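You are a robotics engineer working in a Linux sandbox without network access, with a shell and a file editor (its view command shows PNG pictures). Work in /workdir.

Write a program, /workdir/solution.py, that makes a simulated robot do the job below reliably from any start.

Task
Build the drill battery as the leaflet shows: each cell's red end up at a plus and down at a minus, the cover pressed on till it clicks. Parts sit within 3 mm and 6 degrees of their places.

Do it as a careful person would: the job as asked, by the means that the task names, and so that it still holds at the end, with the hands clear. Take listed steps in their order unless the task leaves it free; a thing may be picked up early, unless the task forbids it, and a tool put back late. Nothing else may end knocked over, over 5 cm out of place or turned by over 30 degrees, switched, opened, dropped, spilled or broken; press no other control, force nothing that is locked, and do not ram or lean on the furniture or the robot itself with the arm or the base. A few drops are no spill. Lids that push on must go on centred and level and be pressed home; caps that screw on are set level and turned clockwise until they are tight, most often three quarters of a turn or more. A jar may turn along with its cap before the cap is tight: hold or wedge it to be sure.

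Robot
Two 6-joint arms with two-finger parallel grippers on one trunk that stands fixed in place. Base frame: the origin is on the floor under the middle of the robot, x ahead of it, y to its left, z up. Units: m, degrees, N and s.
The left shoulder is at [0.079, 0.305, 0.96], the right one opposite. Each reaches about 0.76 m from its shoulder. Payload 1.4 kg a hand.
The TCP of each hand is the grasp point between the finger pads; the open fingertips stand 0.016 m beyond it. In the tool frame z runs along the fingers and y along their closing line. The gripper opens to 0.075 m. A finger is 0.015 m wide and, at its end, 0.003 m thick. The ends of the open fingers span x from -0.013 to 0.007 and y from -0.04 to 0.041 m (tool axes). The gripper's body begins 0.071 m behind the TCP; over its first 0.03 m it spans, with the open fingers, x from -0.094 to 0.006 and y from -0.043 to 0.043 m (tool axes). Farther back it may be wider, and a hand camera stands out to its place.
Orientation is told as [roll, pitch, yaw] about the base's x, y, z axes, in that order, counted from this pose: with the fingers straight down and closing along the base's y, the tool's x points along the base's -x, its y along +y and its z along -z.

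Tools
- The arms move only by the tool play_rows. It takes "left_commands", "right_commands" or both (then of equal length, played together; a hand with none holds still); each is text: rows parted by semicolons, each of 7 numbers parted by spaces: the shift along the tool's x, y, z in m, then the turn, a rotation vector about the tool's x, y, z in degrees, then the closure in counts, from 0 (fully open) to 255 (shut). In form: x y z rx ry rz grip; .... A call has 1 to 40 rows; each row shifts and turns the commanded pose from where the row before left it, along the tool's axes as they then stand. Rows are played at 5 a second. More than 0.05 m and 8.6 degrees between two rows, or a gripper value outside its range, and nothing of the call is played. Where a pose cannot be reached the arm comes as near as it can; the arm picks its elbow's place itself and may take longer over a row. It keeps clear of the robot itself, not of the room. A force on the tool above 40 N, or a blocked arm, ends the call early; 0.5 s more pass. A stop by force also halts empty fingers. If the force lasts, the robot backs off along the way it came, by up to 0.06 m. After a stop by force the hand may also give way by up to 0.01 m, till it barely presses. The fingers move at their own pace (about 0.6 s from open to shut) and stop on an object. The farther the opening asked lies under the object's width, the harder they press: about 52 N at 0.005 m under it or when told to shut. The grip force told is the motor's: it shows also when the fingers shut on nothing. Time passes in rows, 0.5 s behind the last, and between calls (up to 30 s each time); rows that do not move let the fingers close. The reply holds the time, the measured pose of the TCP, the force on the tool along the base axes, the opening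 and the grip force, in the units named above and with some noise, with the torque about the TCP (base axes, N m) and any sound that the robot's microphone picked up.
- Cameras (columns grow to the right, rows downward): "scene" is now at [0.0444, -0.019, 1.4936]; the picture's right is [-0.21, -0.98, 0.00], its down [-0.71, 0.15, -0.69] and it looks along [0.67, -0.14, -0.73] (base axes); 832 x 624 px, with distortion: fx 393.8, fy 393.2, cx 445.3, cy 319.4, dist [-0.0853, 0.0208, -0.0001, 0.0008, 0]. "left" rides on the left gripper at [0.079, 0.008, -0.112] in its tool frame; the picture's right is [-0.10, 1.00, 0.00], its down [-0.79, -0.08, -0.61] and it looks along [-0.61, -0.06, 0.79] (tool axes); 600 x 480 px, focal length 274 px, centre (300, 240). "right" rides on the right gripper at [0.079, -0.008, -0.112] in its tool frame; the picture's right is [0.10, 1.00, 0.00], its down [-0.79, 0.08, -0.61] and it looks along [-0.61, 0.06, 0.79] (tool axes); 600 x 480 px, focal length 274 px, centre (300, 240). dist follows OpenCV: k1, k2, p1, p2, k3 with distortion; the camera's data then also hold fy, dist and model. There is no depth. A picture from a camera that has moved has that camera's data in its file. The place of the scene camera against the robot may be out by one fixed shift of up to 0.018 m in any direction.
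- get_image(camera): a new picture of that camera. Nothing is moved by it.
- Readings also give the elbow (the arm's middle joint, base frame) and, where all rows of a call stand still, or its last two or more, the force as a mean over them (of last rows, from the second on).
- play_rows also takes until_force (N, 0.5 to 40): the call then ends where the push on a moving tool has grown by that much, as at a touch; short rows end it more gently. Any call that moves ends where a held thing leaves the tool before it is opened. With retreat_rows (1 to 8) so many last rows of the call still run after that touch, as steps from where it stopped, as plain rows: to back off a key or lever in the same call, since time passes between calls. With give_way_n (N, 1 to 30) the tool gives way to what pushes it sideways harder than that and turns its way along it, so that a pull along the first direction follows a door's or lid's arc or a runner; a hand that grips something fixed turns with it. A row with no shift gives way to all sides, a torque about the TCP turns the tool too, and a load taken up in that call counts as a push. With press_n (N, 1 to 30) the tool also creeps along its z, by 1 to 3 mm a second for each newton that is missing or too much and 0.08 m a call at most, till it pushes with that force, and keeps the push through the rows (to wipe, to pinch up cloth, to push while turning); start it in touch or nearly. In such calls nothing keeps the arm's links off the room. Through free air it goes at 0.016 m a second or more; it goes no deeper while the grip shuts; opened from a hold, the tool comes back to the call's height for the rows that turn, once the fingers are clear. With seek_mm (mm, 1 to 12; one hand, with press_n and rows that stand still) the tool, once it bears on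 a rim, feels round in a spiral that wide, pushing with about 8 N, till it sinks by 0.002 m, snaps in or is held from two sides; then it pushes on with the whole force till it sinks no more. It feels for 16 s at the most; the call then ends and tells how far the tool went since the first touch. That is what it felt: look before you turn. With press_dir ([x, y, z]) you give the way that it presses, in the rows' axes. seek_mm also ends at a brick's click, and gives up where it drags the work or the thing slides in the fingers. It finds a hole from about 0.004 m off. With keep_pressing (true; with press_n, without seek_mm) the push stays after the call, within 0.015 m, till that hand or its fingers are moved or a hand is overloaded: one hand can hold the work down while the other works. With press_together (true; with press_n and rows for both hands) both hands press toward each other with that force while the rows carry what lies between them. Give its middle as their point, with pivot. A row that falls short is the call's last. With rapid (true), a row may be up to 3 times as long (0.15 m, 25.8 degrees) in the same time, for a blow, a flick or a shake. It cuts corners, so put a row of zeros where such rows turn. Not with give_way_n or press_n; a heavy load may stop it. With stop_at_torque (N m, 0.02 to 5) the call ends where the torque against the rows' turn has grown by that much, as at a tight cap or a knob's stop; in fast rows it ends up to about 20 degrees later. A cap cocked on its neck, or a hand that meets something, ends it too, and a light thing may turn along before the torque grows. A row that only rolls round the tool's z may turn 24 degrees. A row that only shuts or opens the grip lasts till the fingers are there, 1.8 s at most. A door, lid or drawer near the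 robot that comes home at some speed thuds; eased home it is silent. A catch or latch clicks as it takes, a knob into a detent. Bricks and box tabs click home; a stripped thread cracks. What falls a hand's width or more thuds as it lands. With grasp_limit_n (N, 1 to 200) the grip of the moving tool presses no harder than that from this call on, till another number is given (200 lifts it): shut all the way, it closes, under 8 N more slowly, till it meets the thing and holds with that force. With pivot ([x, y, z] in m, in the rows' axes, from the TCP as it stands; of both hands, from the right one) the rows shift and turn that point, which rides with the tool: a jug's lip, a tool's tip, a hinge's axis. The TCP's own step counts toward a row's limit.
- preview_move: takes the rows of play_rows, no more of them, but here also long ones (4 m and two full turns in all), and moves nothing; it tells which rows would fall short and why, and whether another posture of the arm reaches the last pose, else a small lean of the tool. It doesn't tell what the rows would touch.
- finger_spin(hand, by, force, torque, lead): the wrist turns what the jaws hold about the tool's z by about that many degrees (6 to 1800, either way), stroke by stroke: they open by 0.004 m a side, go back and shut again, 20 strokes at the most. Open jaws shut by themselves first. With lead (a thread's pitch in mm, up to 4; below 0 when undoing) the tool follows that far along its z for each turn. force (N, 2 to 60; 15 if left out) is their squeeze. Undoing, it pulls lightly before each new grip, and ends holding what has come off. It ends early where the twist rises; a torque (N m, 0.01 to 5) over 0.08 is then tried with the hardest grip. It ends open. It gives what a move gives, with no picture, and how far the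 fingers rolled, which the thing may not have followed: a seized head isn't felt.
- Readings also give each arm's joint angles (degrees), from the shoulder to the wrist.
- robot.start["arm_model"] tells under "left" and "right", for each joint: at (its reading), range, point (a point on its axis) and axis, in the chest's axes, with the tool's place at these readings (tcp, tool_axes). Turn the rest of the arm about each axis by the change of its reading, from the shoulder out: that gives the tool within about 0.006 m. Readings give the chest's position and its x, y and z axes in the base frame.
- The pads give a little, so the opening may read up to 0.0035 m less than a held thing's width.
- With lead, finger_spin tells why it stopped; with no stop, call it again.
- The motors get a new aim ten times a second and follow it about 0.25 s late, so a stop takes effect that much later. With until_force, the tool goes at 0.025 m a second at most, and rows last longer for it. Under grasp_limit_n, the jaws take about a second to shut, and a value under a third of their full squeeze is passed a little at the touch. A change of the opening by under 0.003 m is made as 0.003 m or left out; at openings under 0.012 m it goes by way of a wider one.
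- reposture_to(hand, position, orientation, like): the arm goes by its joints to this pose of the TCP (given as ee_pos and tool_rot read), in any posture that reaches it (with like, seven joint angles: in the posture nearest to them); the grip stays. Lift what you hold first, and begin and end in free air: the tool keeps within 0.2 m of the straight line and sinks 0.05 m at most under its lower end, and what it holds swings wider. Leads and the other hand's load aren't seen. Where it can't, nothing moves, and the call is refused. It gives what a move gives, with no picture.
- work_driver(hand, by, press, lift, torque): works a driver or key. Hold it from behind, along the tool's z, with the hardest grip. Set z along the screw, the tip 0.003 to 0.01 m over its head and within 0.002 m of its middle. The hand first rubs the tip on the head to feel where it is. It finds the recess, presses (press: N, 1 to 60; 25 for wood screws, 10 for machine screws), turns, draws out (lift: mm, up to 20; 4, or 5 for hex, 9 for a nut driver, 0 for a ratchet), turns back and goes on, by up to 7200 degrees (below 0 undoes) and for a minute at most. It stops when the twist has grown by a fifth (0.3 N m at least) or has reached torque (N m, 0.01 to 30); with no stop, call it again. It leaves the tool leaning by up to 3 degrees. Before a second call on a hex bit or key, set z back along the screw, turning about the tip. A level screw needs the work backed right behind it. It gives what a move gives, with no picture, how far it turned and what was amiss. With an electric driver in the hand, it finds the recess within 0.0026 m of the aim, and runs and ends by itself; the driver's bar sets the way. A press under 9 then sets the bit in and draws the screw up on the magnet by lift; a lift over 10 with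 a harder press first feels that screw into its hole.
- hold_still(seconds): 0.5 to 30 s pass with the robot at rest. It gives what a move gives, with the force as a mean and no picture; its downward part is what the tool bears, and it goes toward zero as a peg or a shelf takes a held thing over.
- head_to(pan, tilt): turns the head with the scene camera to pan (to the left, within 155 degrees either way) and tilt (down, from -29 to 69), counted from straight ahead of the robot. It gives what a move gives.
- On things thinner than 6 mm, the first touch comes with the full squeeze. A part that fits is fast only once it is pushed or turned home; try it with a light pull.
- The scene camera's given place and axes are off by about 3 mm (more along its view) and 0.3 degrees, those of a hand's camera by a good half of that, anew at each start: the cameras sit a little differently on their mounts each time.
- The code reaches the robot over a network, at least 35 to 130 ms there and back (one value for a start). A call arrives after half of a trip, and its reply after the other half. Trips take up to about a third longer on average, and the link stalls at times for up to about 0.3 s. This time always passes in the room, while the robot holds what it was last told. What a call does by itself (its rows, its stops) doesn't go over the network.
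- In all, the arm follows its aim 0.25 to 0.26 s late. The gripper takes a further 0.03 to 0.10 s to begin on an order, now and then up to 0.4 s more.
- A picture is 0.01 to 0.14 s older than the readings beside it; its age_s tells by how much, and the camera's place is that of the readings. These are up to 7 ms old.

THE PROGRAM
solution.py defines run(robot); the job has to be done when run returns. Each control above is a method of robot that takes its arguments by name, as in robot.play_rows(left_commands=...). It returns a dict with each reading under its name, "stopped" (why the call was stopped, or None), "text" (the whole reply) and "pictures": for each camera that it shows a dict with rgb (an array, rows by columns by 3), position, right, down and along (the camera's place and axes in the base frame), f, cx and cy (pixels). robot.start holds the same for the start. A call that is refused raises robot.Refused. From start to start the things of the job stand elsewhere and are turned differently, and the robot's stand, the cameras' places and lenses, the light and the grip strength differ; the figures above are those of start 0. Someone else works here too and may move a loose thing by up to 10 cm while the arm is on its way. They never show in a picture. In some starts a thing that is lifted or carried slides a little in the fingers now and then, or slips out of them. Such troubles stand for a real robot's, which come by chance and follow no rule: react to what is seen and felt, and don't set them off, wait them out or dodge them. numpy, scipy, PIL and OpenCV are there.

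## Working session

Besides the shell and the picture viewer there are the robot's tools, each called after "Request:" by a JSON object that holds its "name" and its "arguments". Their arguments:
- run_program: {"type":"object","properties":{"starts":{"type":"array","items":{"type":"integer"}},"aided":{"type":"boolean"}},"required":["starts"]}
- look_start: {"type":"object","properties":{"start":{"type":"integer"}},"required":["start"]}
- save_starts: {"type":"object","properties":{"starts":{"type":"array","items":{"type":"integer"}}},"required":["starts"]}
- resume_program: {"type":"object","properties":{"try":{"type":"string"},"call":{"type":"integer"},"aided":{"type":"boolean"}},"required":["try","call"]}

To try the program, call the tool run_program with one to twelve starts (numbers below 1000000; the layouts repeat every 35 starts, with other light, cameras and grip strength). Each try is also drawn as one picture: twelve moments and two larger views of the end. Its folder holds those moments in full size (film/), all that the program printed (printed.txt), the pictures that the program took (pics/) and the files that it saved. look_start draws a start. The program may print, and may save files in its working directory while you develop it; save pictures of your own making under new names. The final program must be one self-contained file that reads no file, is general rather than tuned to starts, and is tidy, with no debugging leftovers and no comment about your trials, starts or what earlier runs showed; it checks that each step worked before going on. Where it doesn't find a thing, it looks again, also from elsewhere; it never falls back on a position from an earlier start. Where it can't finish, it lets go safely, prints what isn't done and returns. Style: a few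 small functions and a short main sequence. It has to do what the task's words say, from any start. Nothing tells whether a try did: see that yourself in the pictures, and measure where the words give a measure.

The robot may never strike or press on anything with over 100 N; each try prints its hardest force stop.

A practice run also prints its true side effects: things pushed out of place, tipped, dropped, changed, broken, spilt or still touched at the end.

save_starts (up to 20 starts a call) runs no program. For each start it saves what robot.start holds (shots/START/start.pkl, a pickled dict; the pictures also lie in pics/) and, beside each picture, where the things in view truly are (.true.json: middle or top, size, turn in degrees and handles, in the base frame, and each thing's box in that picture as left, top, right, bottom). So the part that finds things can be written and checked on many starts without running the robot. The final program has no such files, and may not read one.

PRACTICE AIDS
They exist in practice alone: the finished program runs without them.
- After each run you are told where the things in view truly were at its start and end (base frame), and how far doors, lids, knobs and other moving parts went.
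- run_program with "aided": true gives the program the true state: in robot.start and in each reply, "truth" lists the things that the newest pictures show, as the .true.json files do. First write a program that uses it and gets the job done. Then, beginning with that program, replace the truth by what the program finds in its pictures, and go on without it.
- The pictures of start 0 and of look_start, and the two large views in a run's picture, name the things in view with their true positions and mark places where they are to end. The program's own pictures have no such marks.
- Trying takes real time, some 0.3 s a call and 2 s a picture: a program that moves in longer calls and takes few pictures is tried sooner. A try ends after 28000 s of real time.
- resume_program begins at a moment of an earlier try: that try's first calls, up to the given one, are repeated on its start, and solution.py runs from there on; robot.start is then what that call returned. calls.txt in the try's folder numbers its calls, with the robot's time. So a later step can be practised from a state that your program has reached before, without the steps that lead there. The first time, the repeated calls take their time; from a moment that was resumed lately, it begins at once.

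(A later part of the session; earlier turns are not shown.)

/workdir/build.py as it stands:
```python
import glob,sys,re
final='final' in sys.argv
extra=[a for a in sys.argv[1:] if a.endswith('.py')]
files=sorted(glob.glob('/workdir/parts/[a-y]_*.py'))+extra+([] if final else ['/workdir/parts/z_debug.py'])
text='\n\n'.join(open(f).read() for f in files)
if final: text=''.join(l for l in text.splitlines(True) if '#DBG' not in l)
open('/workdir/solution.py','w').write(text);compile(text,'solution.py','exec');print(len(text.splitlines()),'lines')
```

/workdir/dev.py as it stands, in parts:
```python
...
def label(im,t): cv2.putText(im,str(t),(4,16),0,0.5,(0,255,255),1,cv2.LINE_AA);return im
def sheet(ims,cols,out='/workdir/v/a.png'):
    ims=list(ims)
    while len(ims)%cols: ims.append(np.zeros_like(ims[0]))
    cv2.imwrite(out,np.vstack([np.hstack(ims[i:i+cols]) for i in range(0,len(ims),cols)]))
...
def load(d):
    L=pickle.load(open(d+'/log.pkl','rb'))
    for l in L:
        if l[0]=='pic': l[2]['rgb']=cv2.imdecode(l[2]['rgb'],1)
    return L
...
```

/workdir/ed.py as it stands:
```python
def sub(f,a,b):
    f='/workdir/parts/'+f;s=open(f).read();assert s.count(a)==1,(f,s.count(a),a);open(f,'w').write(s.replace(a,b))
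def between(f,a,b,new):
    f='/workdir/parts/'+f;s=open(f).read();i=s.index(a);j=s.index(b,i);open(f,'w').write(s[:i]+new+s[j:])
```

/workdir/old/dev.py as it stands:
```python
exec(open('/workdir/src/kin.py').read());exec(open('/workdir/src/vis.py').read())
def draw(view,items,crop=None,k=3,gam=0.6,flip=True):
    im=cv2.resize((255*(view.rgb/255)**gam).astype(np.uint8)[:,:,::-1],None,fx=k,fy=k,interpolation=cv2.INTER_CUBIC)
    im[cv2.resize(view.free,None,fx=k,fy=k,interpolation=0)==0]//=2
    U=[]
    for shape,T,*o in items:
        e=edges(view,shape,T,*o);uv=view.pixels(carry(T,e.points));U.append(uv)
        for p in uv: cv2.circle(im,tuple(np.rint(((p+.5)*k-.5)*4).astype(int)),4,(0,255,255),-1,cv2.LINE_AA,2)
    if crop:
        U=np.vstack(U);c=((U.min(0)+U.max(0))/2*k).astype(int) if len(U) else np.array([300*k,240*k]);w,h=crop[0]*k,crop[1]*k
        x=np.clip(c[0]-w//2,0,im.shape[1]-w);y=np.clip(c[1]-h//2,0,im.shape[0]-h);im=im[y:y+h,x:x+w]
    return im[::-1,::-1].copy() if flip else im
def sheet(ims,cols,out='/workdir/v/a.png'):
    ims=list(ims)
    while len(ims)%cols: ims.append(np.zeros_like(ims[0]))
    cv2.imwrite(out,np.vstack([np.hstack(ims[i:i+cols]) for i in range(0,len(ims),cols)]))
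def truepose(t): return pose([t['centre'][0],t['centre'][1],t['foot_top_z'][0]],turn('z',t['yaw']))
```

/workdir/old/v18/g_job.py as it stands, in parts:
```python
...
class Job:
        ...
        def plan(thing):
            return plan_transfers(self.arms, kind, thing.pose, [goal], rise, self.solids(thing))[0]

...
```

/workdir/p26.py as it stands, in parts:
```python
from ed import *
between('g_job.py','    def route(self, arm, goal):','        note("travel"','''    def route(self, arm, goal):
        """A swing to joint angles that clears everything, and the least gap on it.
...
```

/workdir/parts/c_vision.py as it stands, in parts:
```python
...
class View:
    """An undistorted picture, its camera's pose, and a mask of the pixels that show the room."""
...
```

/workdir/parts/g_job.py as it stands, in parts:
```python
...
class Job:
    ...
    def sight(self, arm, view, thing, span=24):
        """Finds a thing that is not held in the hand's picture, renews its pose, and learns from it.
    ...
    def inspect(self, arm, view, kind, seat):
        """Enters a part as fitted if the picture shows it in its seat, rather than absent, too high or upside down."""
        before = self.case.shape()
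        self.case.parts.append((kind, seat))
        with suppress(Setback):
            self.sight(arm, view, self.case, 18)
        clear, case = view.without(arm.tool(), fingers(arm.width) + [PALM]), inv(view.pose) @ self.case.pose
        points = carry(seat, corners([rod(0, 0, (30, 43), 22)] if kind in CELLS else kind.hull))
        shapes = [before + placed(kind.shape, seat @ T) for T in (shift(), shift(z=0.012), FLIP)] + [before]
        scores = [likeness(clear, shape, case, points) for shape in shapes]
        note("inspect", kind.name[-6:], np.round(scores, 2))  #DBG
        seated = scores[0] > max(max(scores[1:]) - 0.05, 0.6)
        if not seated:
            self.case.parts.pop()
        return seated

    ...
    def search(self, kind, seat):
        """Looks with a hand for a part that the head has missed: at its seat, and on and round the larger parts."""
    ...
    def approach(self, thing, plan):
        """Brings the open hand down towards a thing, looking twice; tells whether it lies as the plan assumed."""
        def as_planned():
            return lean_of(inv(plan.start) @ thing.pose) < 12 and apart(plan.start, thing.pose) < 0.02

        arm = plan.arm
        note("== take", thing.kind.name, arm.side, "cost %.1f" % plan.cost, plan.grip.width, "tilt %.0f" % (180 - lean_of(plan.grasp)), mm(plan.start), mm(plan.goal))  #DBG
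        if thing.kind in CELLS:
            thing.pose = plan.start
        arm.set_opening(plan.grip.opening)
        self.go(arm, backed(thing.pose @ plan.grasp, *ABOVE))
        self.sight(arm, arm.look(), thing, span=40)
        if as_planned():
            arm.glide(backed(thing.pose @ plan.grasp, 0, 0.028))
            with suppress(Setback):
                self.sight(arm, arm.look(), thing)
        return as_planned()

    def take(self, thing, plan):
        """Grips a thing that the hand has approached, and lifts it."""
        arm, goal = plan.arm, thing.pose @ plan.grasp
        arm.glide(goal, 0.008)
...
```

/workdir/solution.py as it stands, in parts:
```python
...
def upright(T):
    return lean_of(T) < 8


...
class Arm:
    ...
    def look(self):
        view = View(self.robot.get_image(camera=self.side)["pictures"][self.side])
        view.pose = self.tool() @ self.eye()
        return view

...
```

View /workdir/v/a.png

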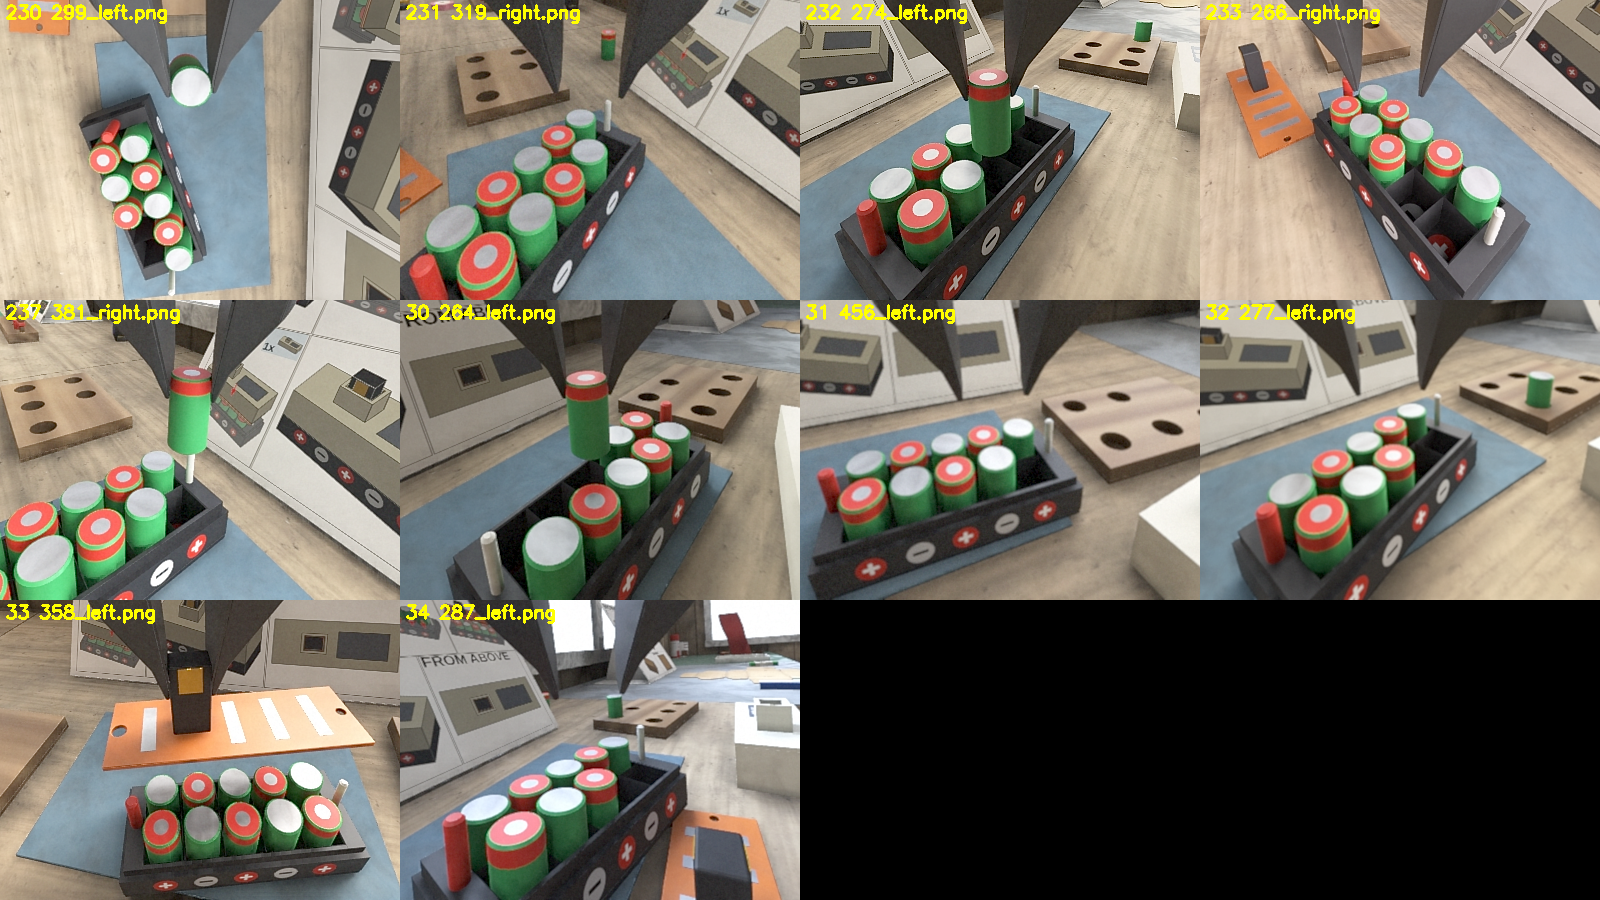

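View /workdir/v/b.png

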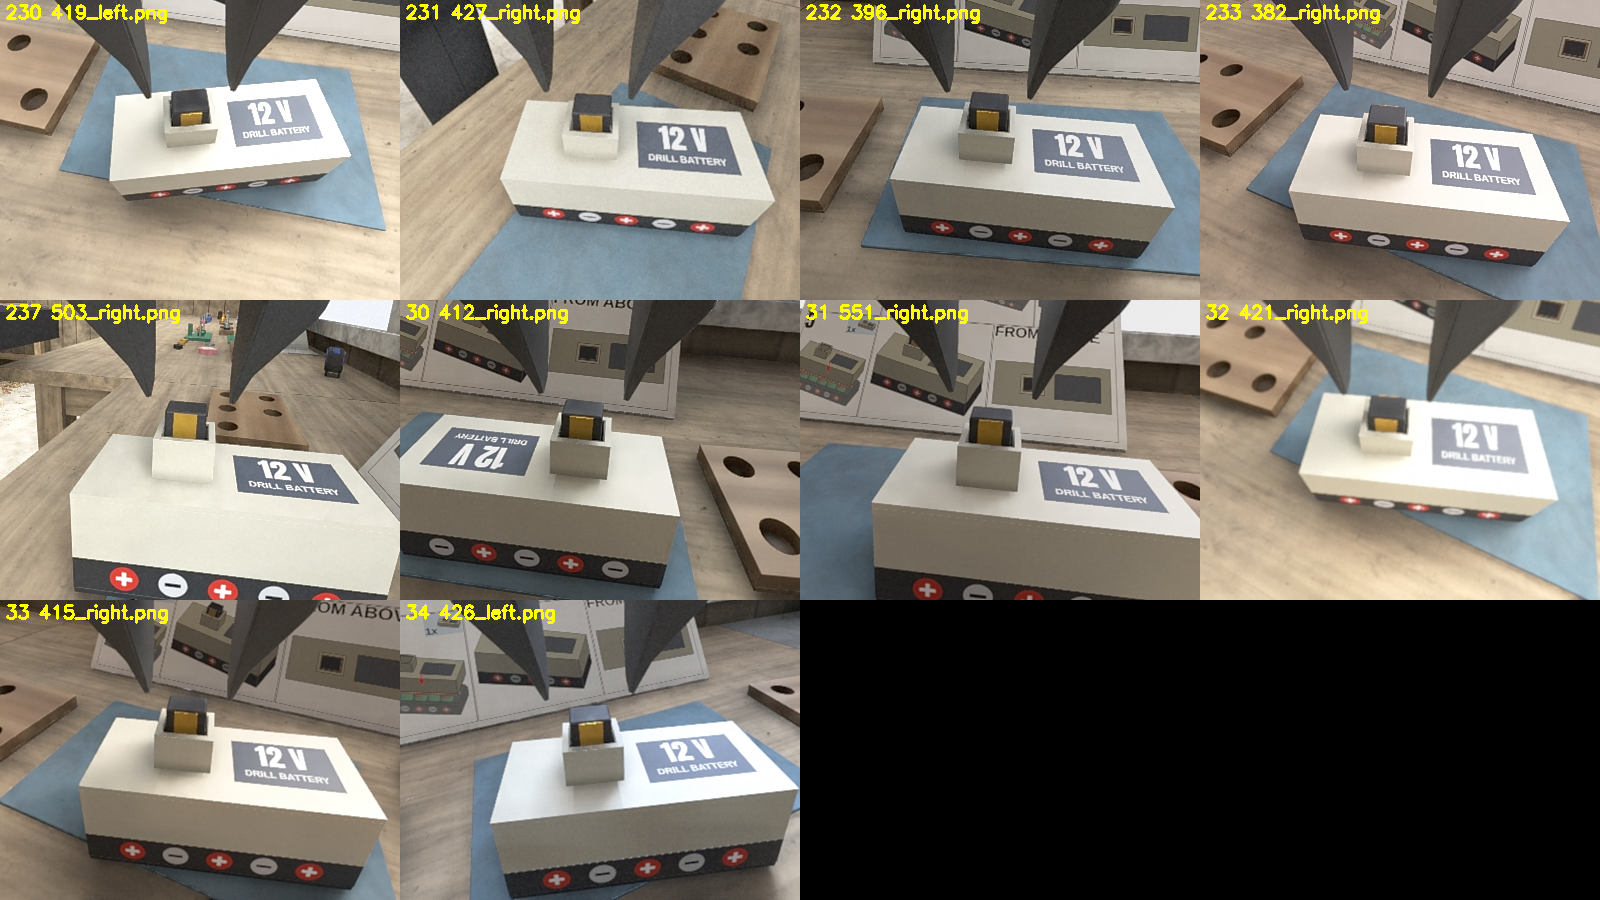

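```bash
cd /workdir && cat > t77.py <<'E'
import sys,cv2,numpy as np,glob
ims=[]
for d in sys.argv[1:]:
    fs=[f for f in sorted(glob.glob(d+'/pics/*.png')) if 'scene' not in f][-30:]
    pick=None
    for f in fs:
        im=cv2.imread(f).astype(float)[::-1,::-1]+8;b,g,r=np.moveaxis(im,2,0)
        o=((r>1.35*g)&(g>1.3*b)&(r>2.1*b))[240:390,200:450].sum();gm=((g>1.4*r)&(g>1.2*b))[330:,150:480].sum()
        if o>3500 and gm>1500: pick=f;break
    im=cv2.imread(pick or fs[0]);im=(255*(im/255)**0.65).astype(np.uint8)[::-1,::-1][240:,130:510].copy()
    cv2.putText(im,d.split('start')[1]+' '+str(pick).split('/')[-1],(5,18),0,0.6,(0,255,255),2);ims.append(im)
while len(ims)%4:ims.append(ims[0]*0)
cv2.imwrite('v/a.png',np.vstack([np.hstack(ims[i:i+4]) for i in range(0,len(ims),4)]))
E
python t77.py runs/034*; for d in runs/034*; do echo "$d: $(awk '{c=substr($4,1,1); if($4=="reposture_to")c="R"; if($4=="head_to")c="["$1"H]"; if ($4=="get_image") c="i"; if($4=="play_rows")c="."; printf "%s",c}' $d/calls.txt | grep -oE '.{0,14}\[[0-9]+H\]' | tr '\n' ' ')"; ls $d/pics | grep scene.png | tr '\n' ' '; echo; done
```

```text
runs/034_start230: ..[3H] iR.i.i.R.i.i.[17H] i.i...i.i.....[35H] ...i.i.i...R..[193H] .i.i....i.iR..[223H] .....i.i...R..[278H] 
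000_scene.png 006_scene.png 025_scene.png 049_scene.png 226_scene.png 258_scene.png 317_scene.png 
runs/034_start231: ..[3H] iR.i.i.R.i.i.[17H] .i...i.i......[36H] .i....i.R.iR..[225H] 
000_scene.png 005_scene.png 024_scene.png 049_scene.png 261_scene.png 
runs/034_start232: ..[3H] iR.i.i.R.i.i.[17H] .i...i.i......[36H] .i.R.i.i...R..[225H] 
000_scene.png 005_scene.png 024_scene.png 049_scene.png 260_scene.png 
runs/034_start233: ..[3H] iR.i.i.R.i.i.[17H] ...i.i........[38H] 
000_scene.png 006_scene.png 025_scene.png 052_scene.png 
runs/034_start237: ..[3H] iR.i.i.R.i.i.[17H] i...i.i.......[37H] ...i..i...RR..[392H] 
000_scene.png 005_scene.png 024_scene.png 050_scene.png 437_scene.png 
runs/034_start30: ..[3H] iR.i.i.R.i.i.[17H] .i...i.i......[36H] 
000_scene.png 005_scene.png 024_scene.png 049_scene.png 
runs/034_start31: ..[3H] iR.i.i.R.i.i.[17H] i[19H] iR.i.i.R.i.i.[33H] .i...i.i......[52H] .....i....RR..[96H] i..i....i..R..[116H] .i.R.i.i...R..[288H] 
000_scene.png 005_scene.png 024_scene.png 027_scene.png 046_scene.png 070_scene.png 121_scene.png 144_scene.png 328_scene.png 
runs/034_start32: ..[3H] iR.i.i.R.i.i.[17H] .i...i.i......[36H] i.i.i.i...RR..[342H] 
000_scene.png 005_scene.png 025_scene.png 050_scene.png 387_scene.png 
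runs/034_start33: ..[3H] iR.i.i.R.i.i.[17H] .i...i.i......[36H] .i.R.i.i...R..[276H] 
000_scene.png 005_scene.png 024_scene.png 049_scene.png 316_scene.png 
runs/034_start34: ..[3H]iR.iR..[11H] iR.i.i.R.i.i.[25H] .i...i.i......[44H] i.i.....R.iR..[300H] 
000_scene.png 005_scene.png 016_scene.png 035_scene.png 060_scene.png 342_scene.png 
```

View /workdir/v/a.png

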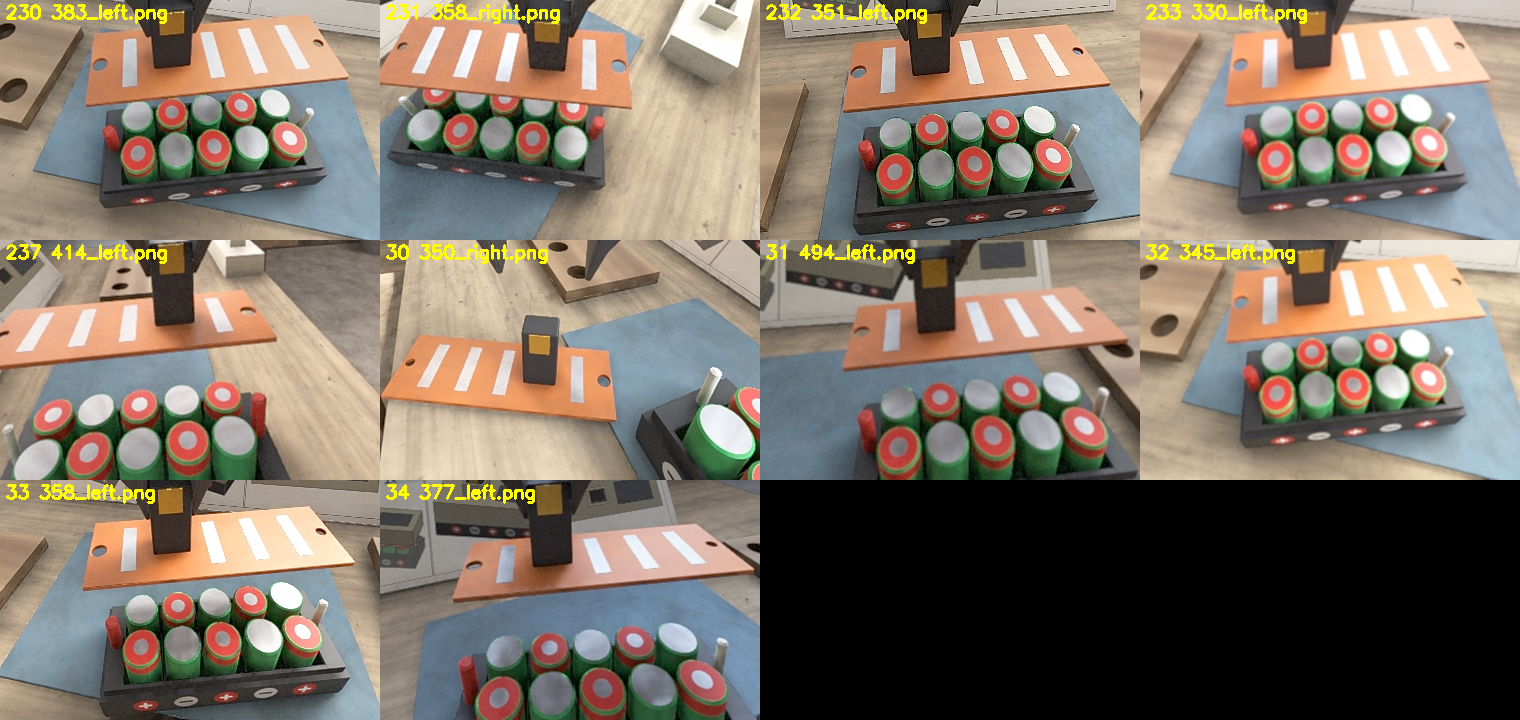

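```bash
cd /workdir && cat > t78.py <<'E'
import sys,cv2,numpy as np,glob,os
ev=[(230,226),(230,258),(230,317),(231,261),(232,260),(237,437),(31,121),(31,144),(31,328),(32,387),(33,316),(34,16),(34,342)]
ims=[]
def g(f): return (255*(cv2.imread(f)/255)**0.65).astype(np.uint8)
for s,n in ev:
    fs=sorted(glob.glob('runs/034_start%d/pics/*.png'%s));k=[i for i,f in enumerate(fs) if os.path.basename(f).startswith('%03d_'%n)][0]
    a=cv2.resize(g(fs[k-1])[::-1,::-1][170:,100:510],(310,234));b=g(fs[k]);b=cv2.resize(b[170:400,215:675],(468,234))
    im=np.hstack([a,b]);cv2.putText(im,'%d %s'%(s,os.path.basename(fs[k-1])),(5,18),0,0.6,(0,255,255),2);ims.append(im)
fs=[f for f in sorted(glob.glob('runs/034_start30/pics/*.png')) if 350<int(os.path.basename(f)[:3])<385]
print([os.path.basename(f) for f in fs])
im=np.hstack([cv2.resize(g(f)[::-1,::-1][230:,110:526],(389,234)) for f in fs[2:4]]);cv2.putText(im,'30',(5,18),0,0.6,(0,255,255),2);ims.append(im)
cv2.imwrite('v/a.png',np.vstack([np.hstack(ims[i:i+2]) for i in range(0,len(ims),2)]))
E
python t78.py
```

```text
['352_right.png', '356_right.png', '358_right.png', '360_right.png', '366_right.png', '368_right.png', '374_right.png', '376_right.png', '378_right.png', '382_right.png']
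```

View /workdir/v/a.png

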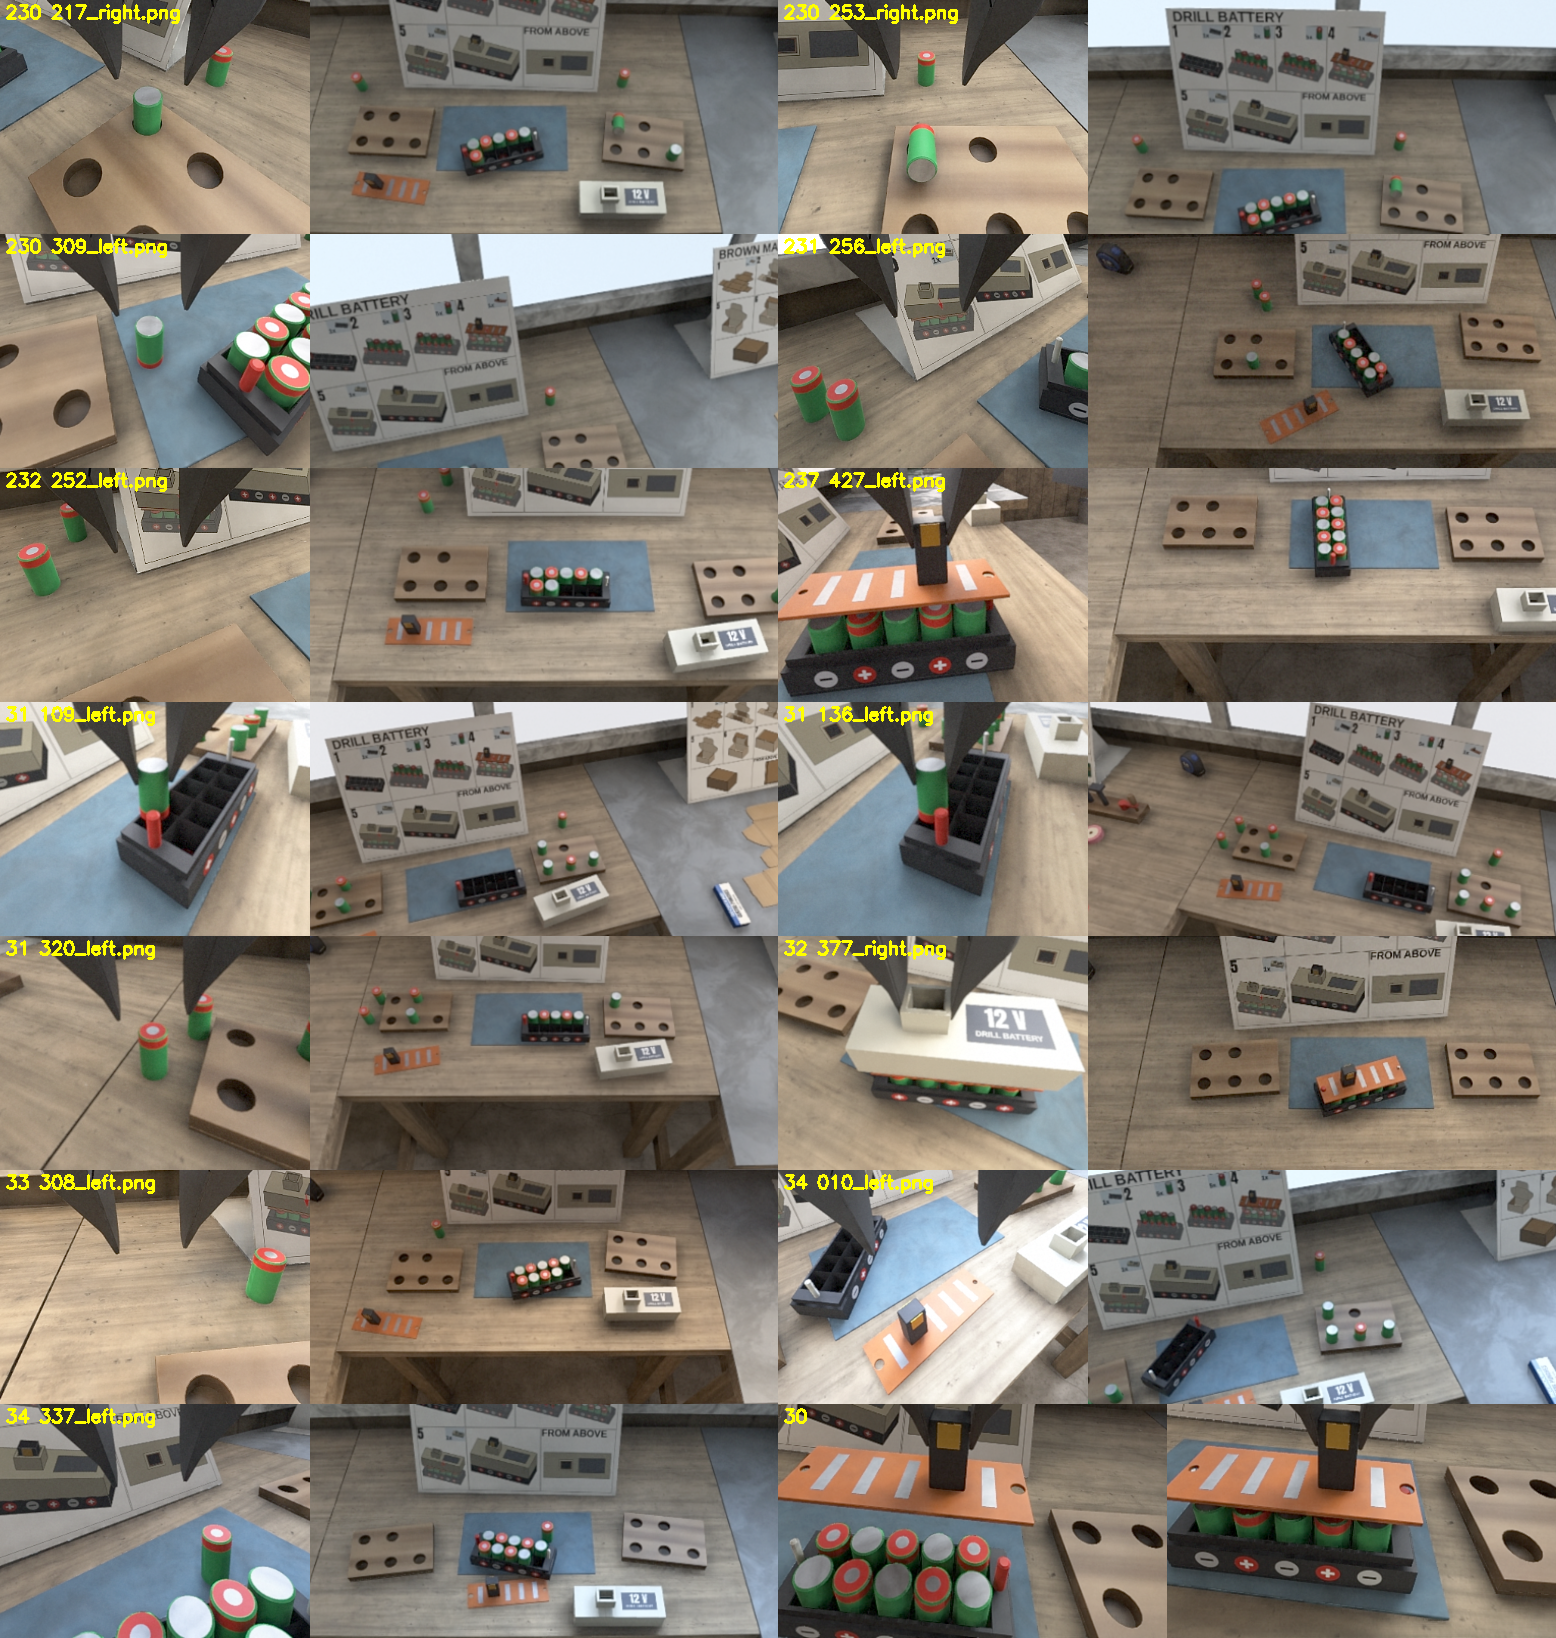

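```bash
cd /workdir && cat > t79.py <<'E'
import cv2,numpy as np,glob,os
ev=[(230,317),(31,328),(232,260),(33,316)]
rows=[]
def g(f): return (255*(cv2.imread(f)/255)**0.65).astype(np.uint8)
for s,n in ev:
    fs=sorted(glob.glob('runs/034_start%d/pics/*.png'%s));k=[i for i,f in enumerate(fs) if os.path.basename(f).startswith('%03d_'%n)][0]
    r=[]
    for f in fs[k-2:k+3]:
        im=g(f);im=im[170:500,260:640] if 'scene' in f else im[::-1,::-1][150:,110:490]
        im=cv2.resize(im,(300,260));cv2.putText(im,'%d %s'%(s,os.path.basename(f)),(5,18),0,0.6,(0,255,255),2);r.append(im)
    rows.append(np.hstack(r))
cv2.imwrite('v/a.png',np.vstack(rows))
E
python t79.py; for p in "230 268 279" "31 278 289" "232 215 226" "33 266 277"; do set -- $p; sed -n "$2,$3p" runs/034_start$1/calls.txt | awk '{printf "%s %s | ", $2,$4} END{print ""}'; done; md5sum solution.py runs/034_start30/solution.py
```

```text
524.6 play_rows | 524.7 get_image | 528.6 play_rows | 528.6 get_image | 532.8 play_rows | 533.8 play_rows | 536.0 play_rows | 536.8 reposture_to | 538.2 play_rows | 543.3 play_rows | 544.5 head_to | 544.6 get_image | 
499.8 play_rows | 499.9 get_image | 501.6 play_rows | 501.6 get_image | 503.5 play_rows | 505.0 play_rows | 507.3 play_rows | 508.1 reposture_to | 509.5 play_rows | 513.5 play_rows | 514.8 head_to | 514.8 get_image | 
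378.9 play_rows | 379.0 get_image | 380.9 play_rows | 381.0 get_image | 385.2 play_rows | 386.2 play_rows | 387.2 play_rows | 388.0 reposture_to | 390.4 play_rows | 395.8 play_rows | 397.1 head_to | 397.1 get_image | 
442.5 play_rows | 442.5 get_image | 444.4 play_rows | 444.5 get_image | 449.1 play_rows | 450.0 play_rows | 451.0 play_rows | 451.8 reposture_to | 453.9 play_rows | 458.7 play_rows | 459.9 head_to | 459.9 get_image | 
85833058550eb848ac8cf49b8da1b7c9  solution.py
85833058550eb848ac8cf49b8da1b7c9  runs/034_start30/solution.py
```

View /workdir/v/a.png

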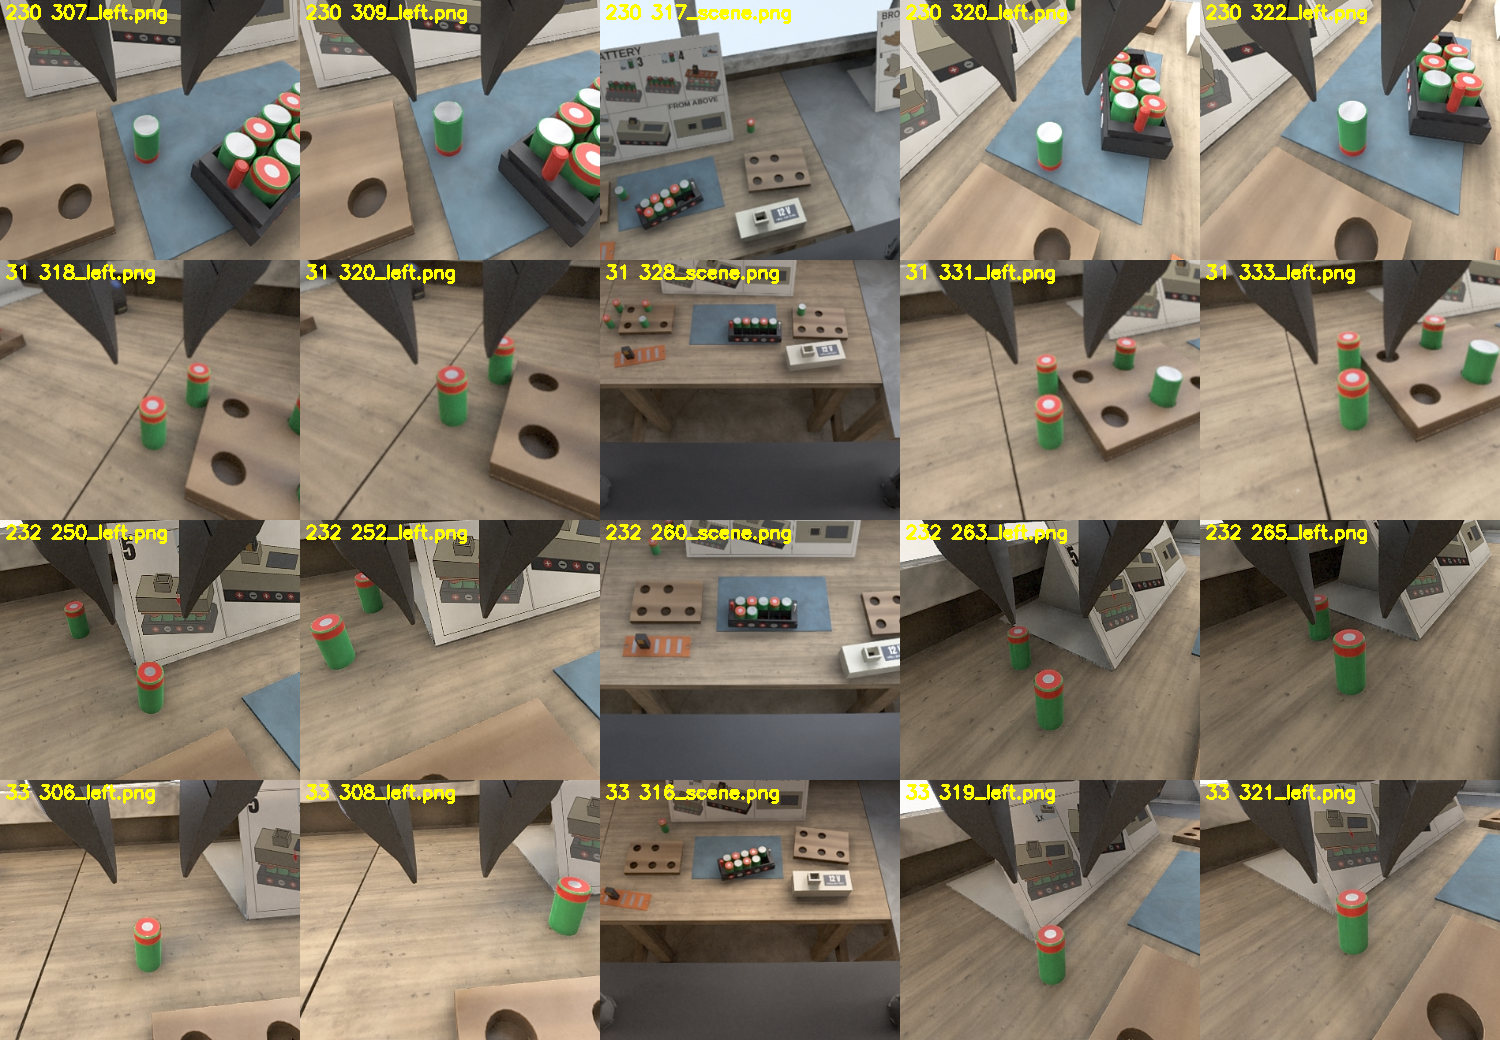

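```bash
cd /workdir && cat > t80.py <<'E'
import glob,re,numpy as np
lo=[];alls=[]
for d in sorted(glob.glob('runs/02[4-9]*')+glob.glob('runs/03[0-3]*')):
    try: L=[l.rstrip() for l in open(d+'/notes.txt')]
    except: continue
    for i,l in enumerate(L):
        if '== take' in l:
            seq=[]
            for m in L[i+1:i+22]:
                if '== take' in m: break
                if re.search(r'\] (sight|reach|width|SETBACK)',m): seq.append(m)
                if re.search(r'\] (width|SETBACK)',m): break
            s=[m for m in seq if '] sight' in m]
            if len(s)>=2:
                sc=float(re.search(r' (-?\d\.\d\d) \[',s[1]).group(1));alls.append(sc)
                if sc<0.36: print(d[5:],re.sub(r' \[ ?-?\d+\.\d? .*','',l[l.index('take'):]),'|',s[0].split('[')[1][-5:],sc,'|',seq[-1][:70])
print(len(alls),np.percentile(alls,[1,2,5,50]))
E
python t80.py
```

```text
025_start44 take cell with its red end up left cost 0.8 0.022 tilt 30 | 0.76  0.0 | [83 180] width 0.0
025_start44 take cell with its red end down right cost 5.8 0.022 tilt 50 | 0.78  0.0 | [365 688] width 0.0211
025_start49 take cell with its red end down left cost 4.1 0.022 tilt 35 | 0.65  0.34 | [362 841] width 0.021
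025_start49 take cell with its red end down right cost 1.3 0.022 tilt 20 | 0.68  0.05 | [384 900] width 0.0
025_start51 take cell with its red end up right cost 1.6 0.022 tilt 30 | 0.81  0.0 | [212 379] width 0.0
026_start75 take cell with its red end down right cost 5.6 0.022 tilt 45 | 0.74  0.0 | [392 915] SETBACK the fingers do not get down to the cell with its red
026_start87 take cell with its red end up right cost 14.4 0.022 tilt 135 | 0.60  0.34 | [459 1050] sight end up 0.34 [  4.2   3.5   9.5  10.3 -10.4  -0. ]
029_start87 take cell with its red end up left cost 1.9 0.022 tilt 35 | 0.74  0.04 | [295 510] width 0.0
030_start109 take cell with its red end up left cost 0.4 0.022 tilt 15 | 0.73  0.0 | [52 119] width 0.0
866 [0.366 0.413 0.48  0.71 ]
```

```bash
cd /workdir && grep -E "^\[(35[5-9]|36[0-8]) " runs/025_start44/notes.txt | grep -v "travel\|TEXT" | cut -c1-170; echo; grep -E "^\[(38[4-9]|39[0-2]) " runs/026_start75/notes.txt | grep -v "travel\|TEXT\|chart\|survey" | cut -c1-170; cat > t81.py <<'E'
from dev import *
ims=[]
for d,a,b in (('025_start44',359,364),('026_start75',387,392)):
    for l in load('runs/'+d):
        if l[0]=='pic' and a<=l[-1]<=b and l[1]!='scene':
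            im=(255*(View(l[2]).rgb/255)**0.65).astype(np.uint8)[::-1,::-1,::-1][170:,130:470].copy();ims.append(label(im,'%s %d'%(d,l[-1])))
sheet(ims,4)
E
python t81.py
```

```text
[356 677] free 0.00 against 0.00, lean 95
[356 677] sight d down 0.00 [ 0.  0.  0. -0.  0. -0.]
[357 680] reach [-3.9 -1.1 -1.8  0.1 -0.4 -0.1]
[364 687] grasp [-5.3 -1.7 -1.6 -0.  -1.1  0. ]
[365 688] width 0.0211
[367 690] held d down 0.16 [ 3.1 -1.1 -1.3  0.   0.   0. ]

[385 886] rough 0.75
[385 886] sight cover 0.87 [ 2.4 -2.1 -0.7 -0.5 -0.4 -0.5]
[385 886] == take cell with its red end down right cost 4.3 0.022 tilt 130 [ 512.7  -45.9  785.    68.9 -166.3    0. ] [ 362.9 -123.1  754.2  -46.8  -80.9  -46.8]
[387 898] free 0.67 against 0.06, lean 91
[387 898] sight d down 0.67 [-16.4  -8.7  34.6 -89.   31.2 -57.9]
[387 898] == take cell with its red end down right cost 5.6 0.022 tilt 45 [530.4 -40.5 751.4  11.3 -90.4   6.7] [ 352.1 -104.5  743.     0.     0.   -60.1]
[389 910] sight d down 0.74 [-1.3 -1.4 -3.4 -1.2 -4.3  0. ]
[391 912] free 0.00 against 0.00, lean 95
[391 912] sight d down 0.00 [0. 0. 0. 0. 0. 0.]
[392 915] reach [-16.4   2.4  -0.3  -0.4  -3.1   1.1]
[392 915] SETBACK the fingers do not get down to the cell with its red end down
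```

View /workdir/v/a.png

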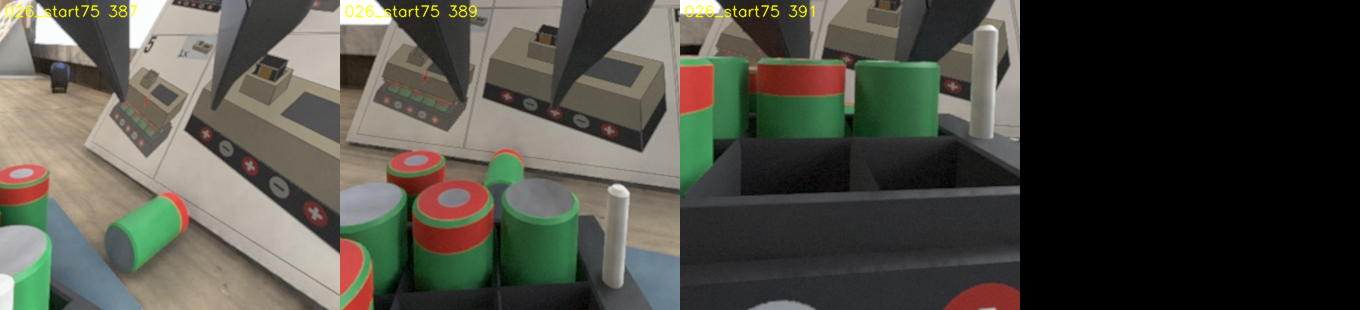

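```bash
cd /workdir && python - <<'E'
from ed import *
sub('g_job.py','''            with suppress(Setback):
                self.sight(arm, arm.look(), thing)
        return as_planned()''','''            try:
                self.sight(arm, arm.look(), thing)
            except Setback:
                if upright(plan.start):  # from close by, a fallen cell may be hidden or seen end on
                    raise
        return as_planned()''')
E
python build.py final && mkdir -p old/v27 && cp parts/*.py old/v27/ && cp solution.py old/v27/solution_final.py && md5sum solution.py && awk 'length>120' solution.py | wc -l && diff old/v26/solution_final.py solution.py; python -c "import solution"
```

```text
1481 lines
25750c0302d0abf79ba1d4de4f4f03f6  solution.py
0
1232c1232
<             with suppress(Setback):
---
>             try:
1233a1234,1236
>             except Setback:
>                 if upright(plan.start):  # from close by, a fallen cell may be hidden or seen end on
>                     raise
```

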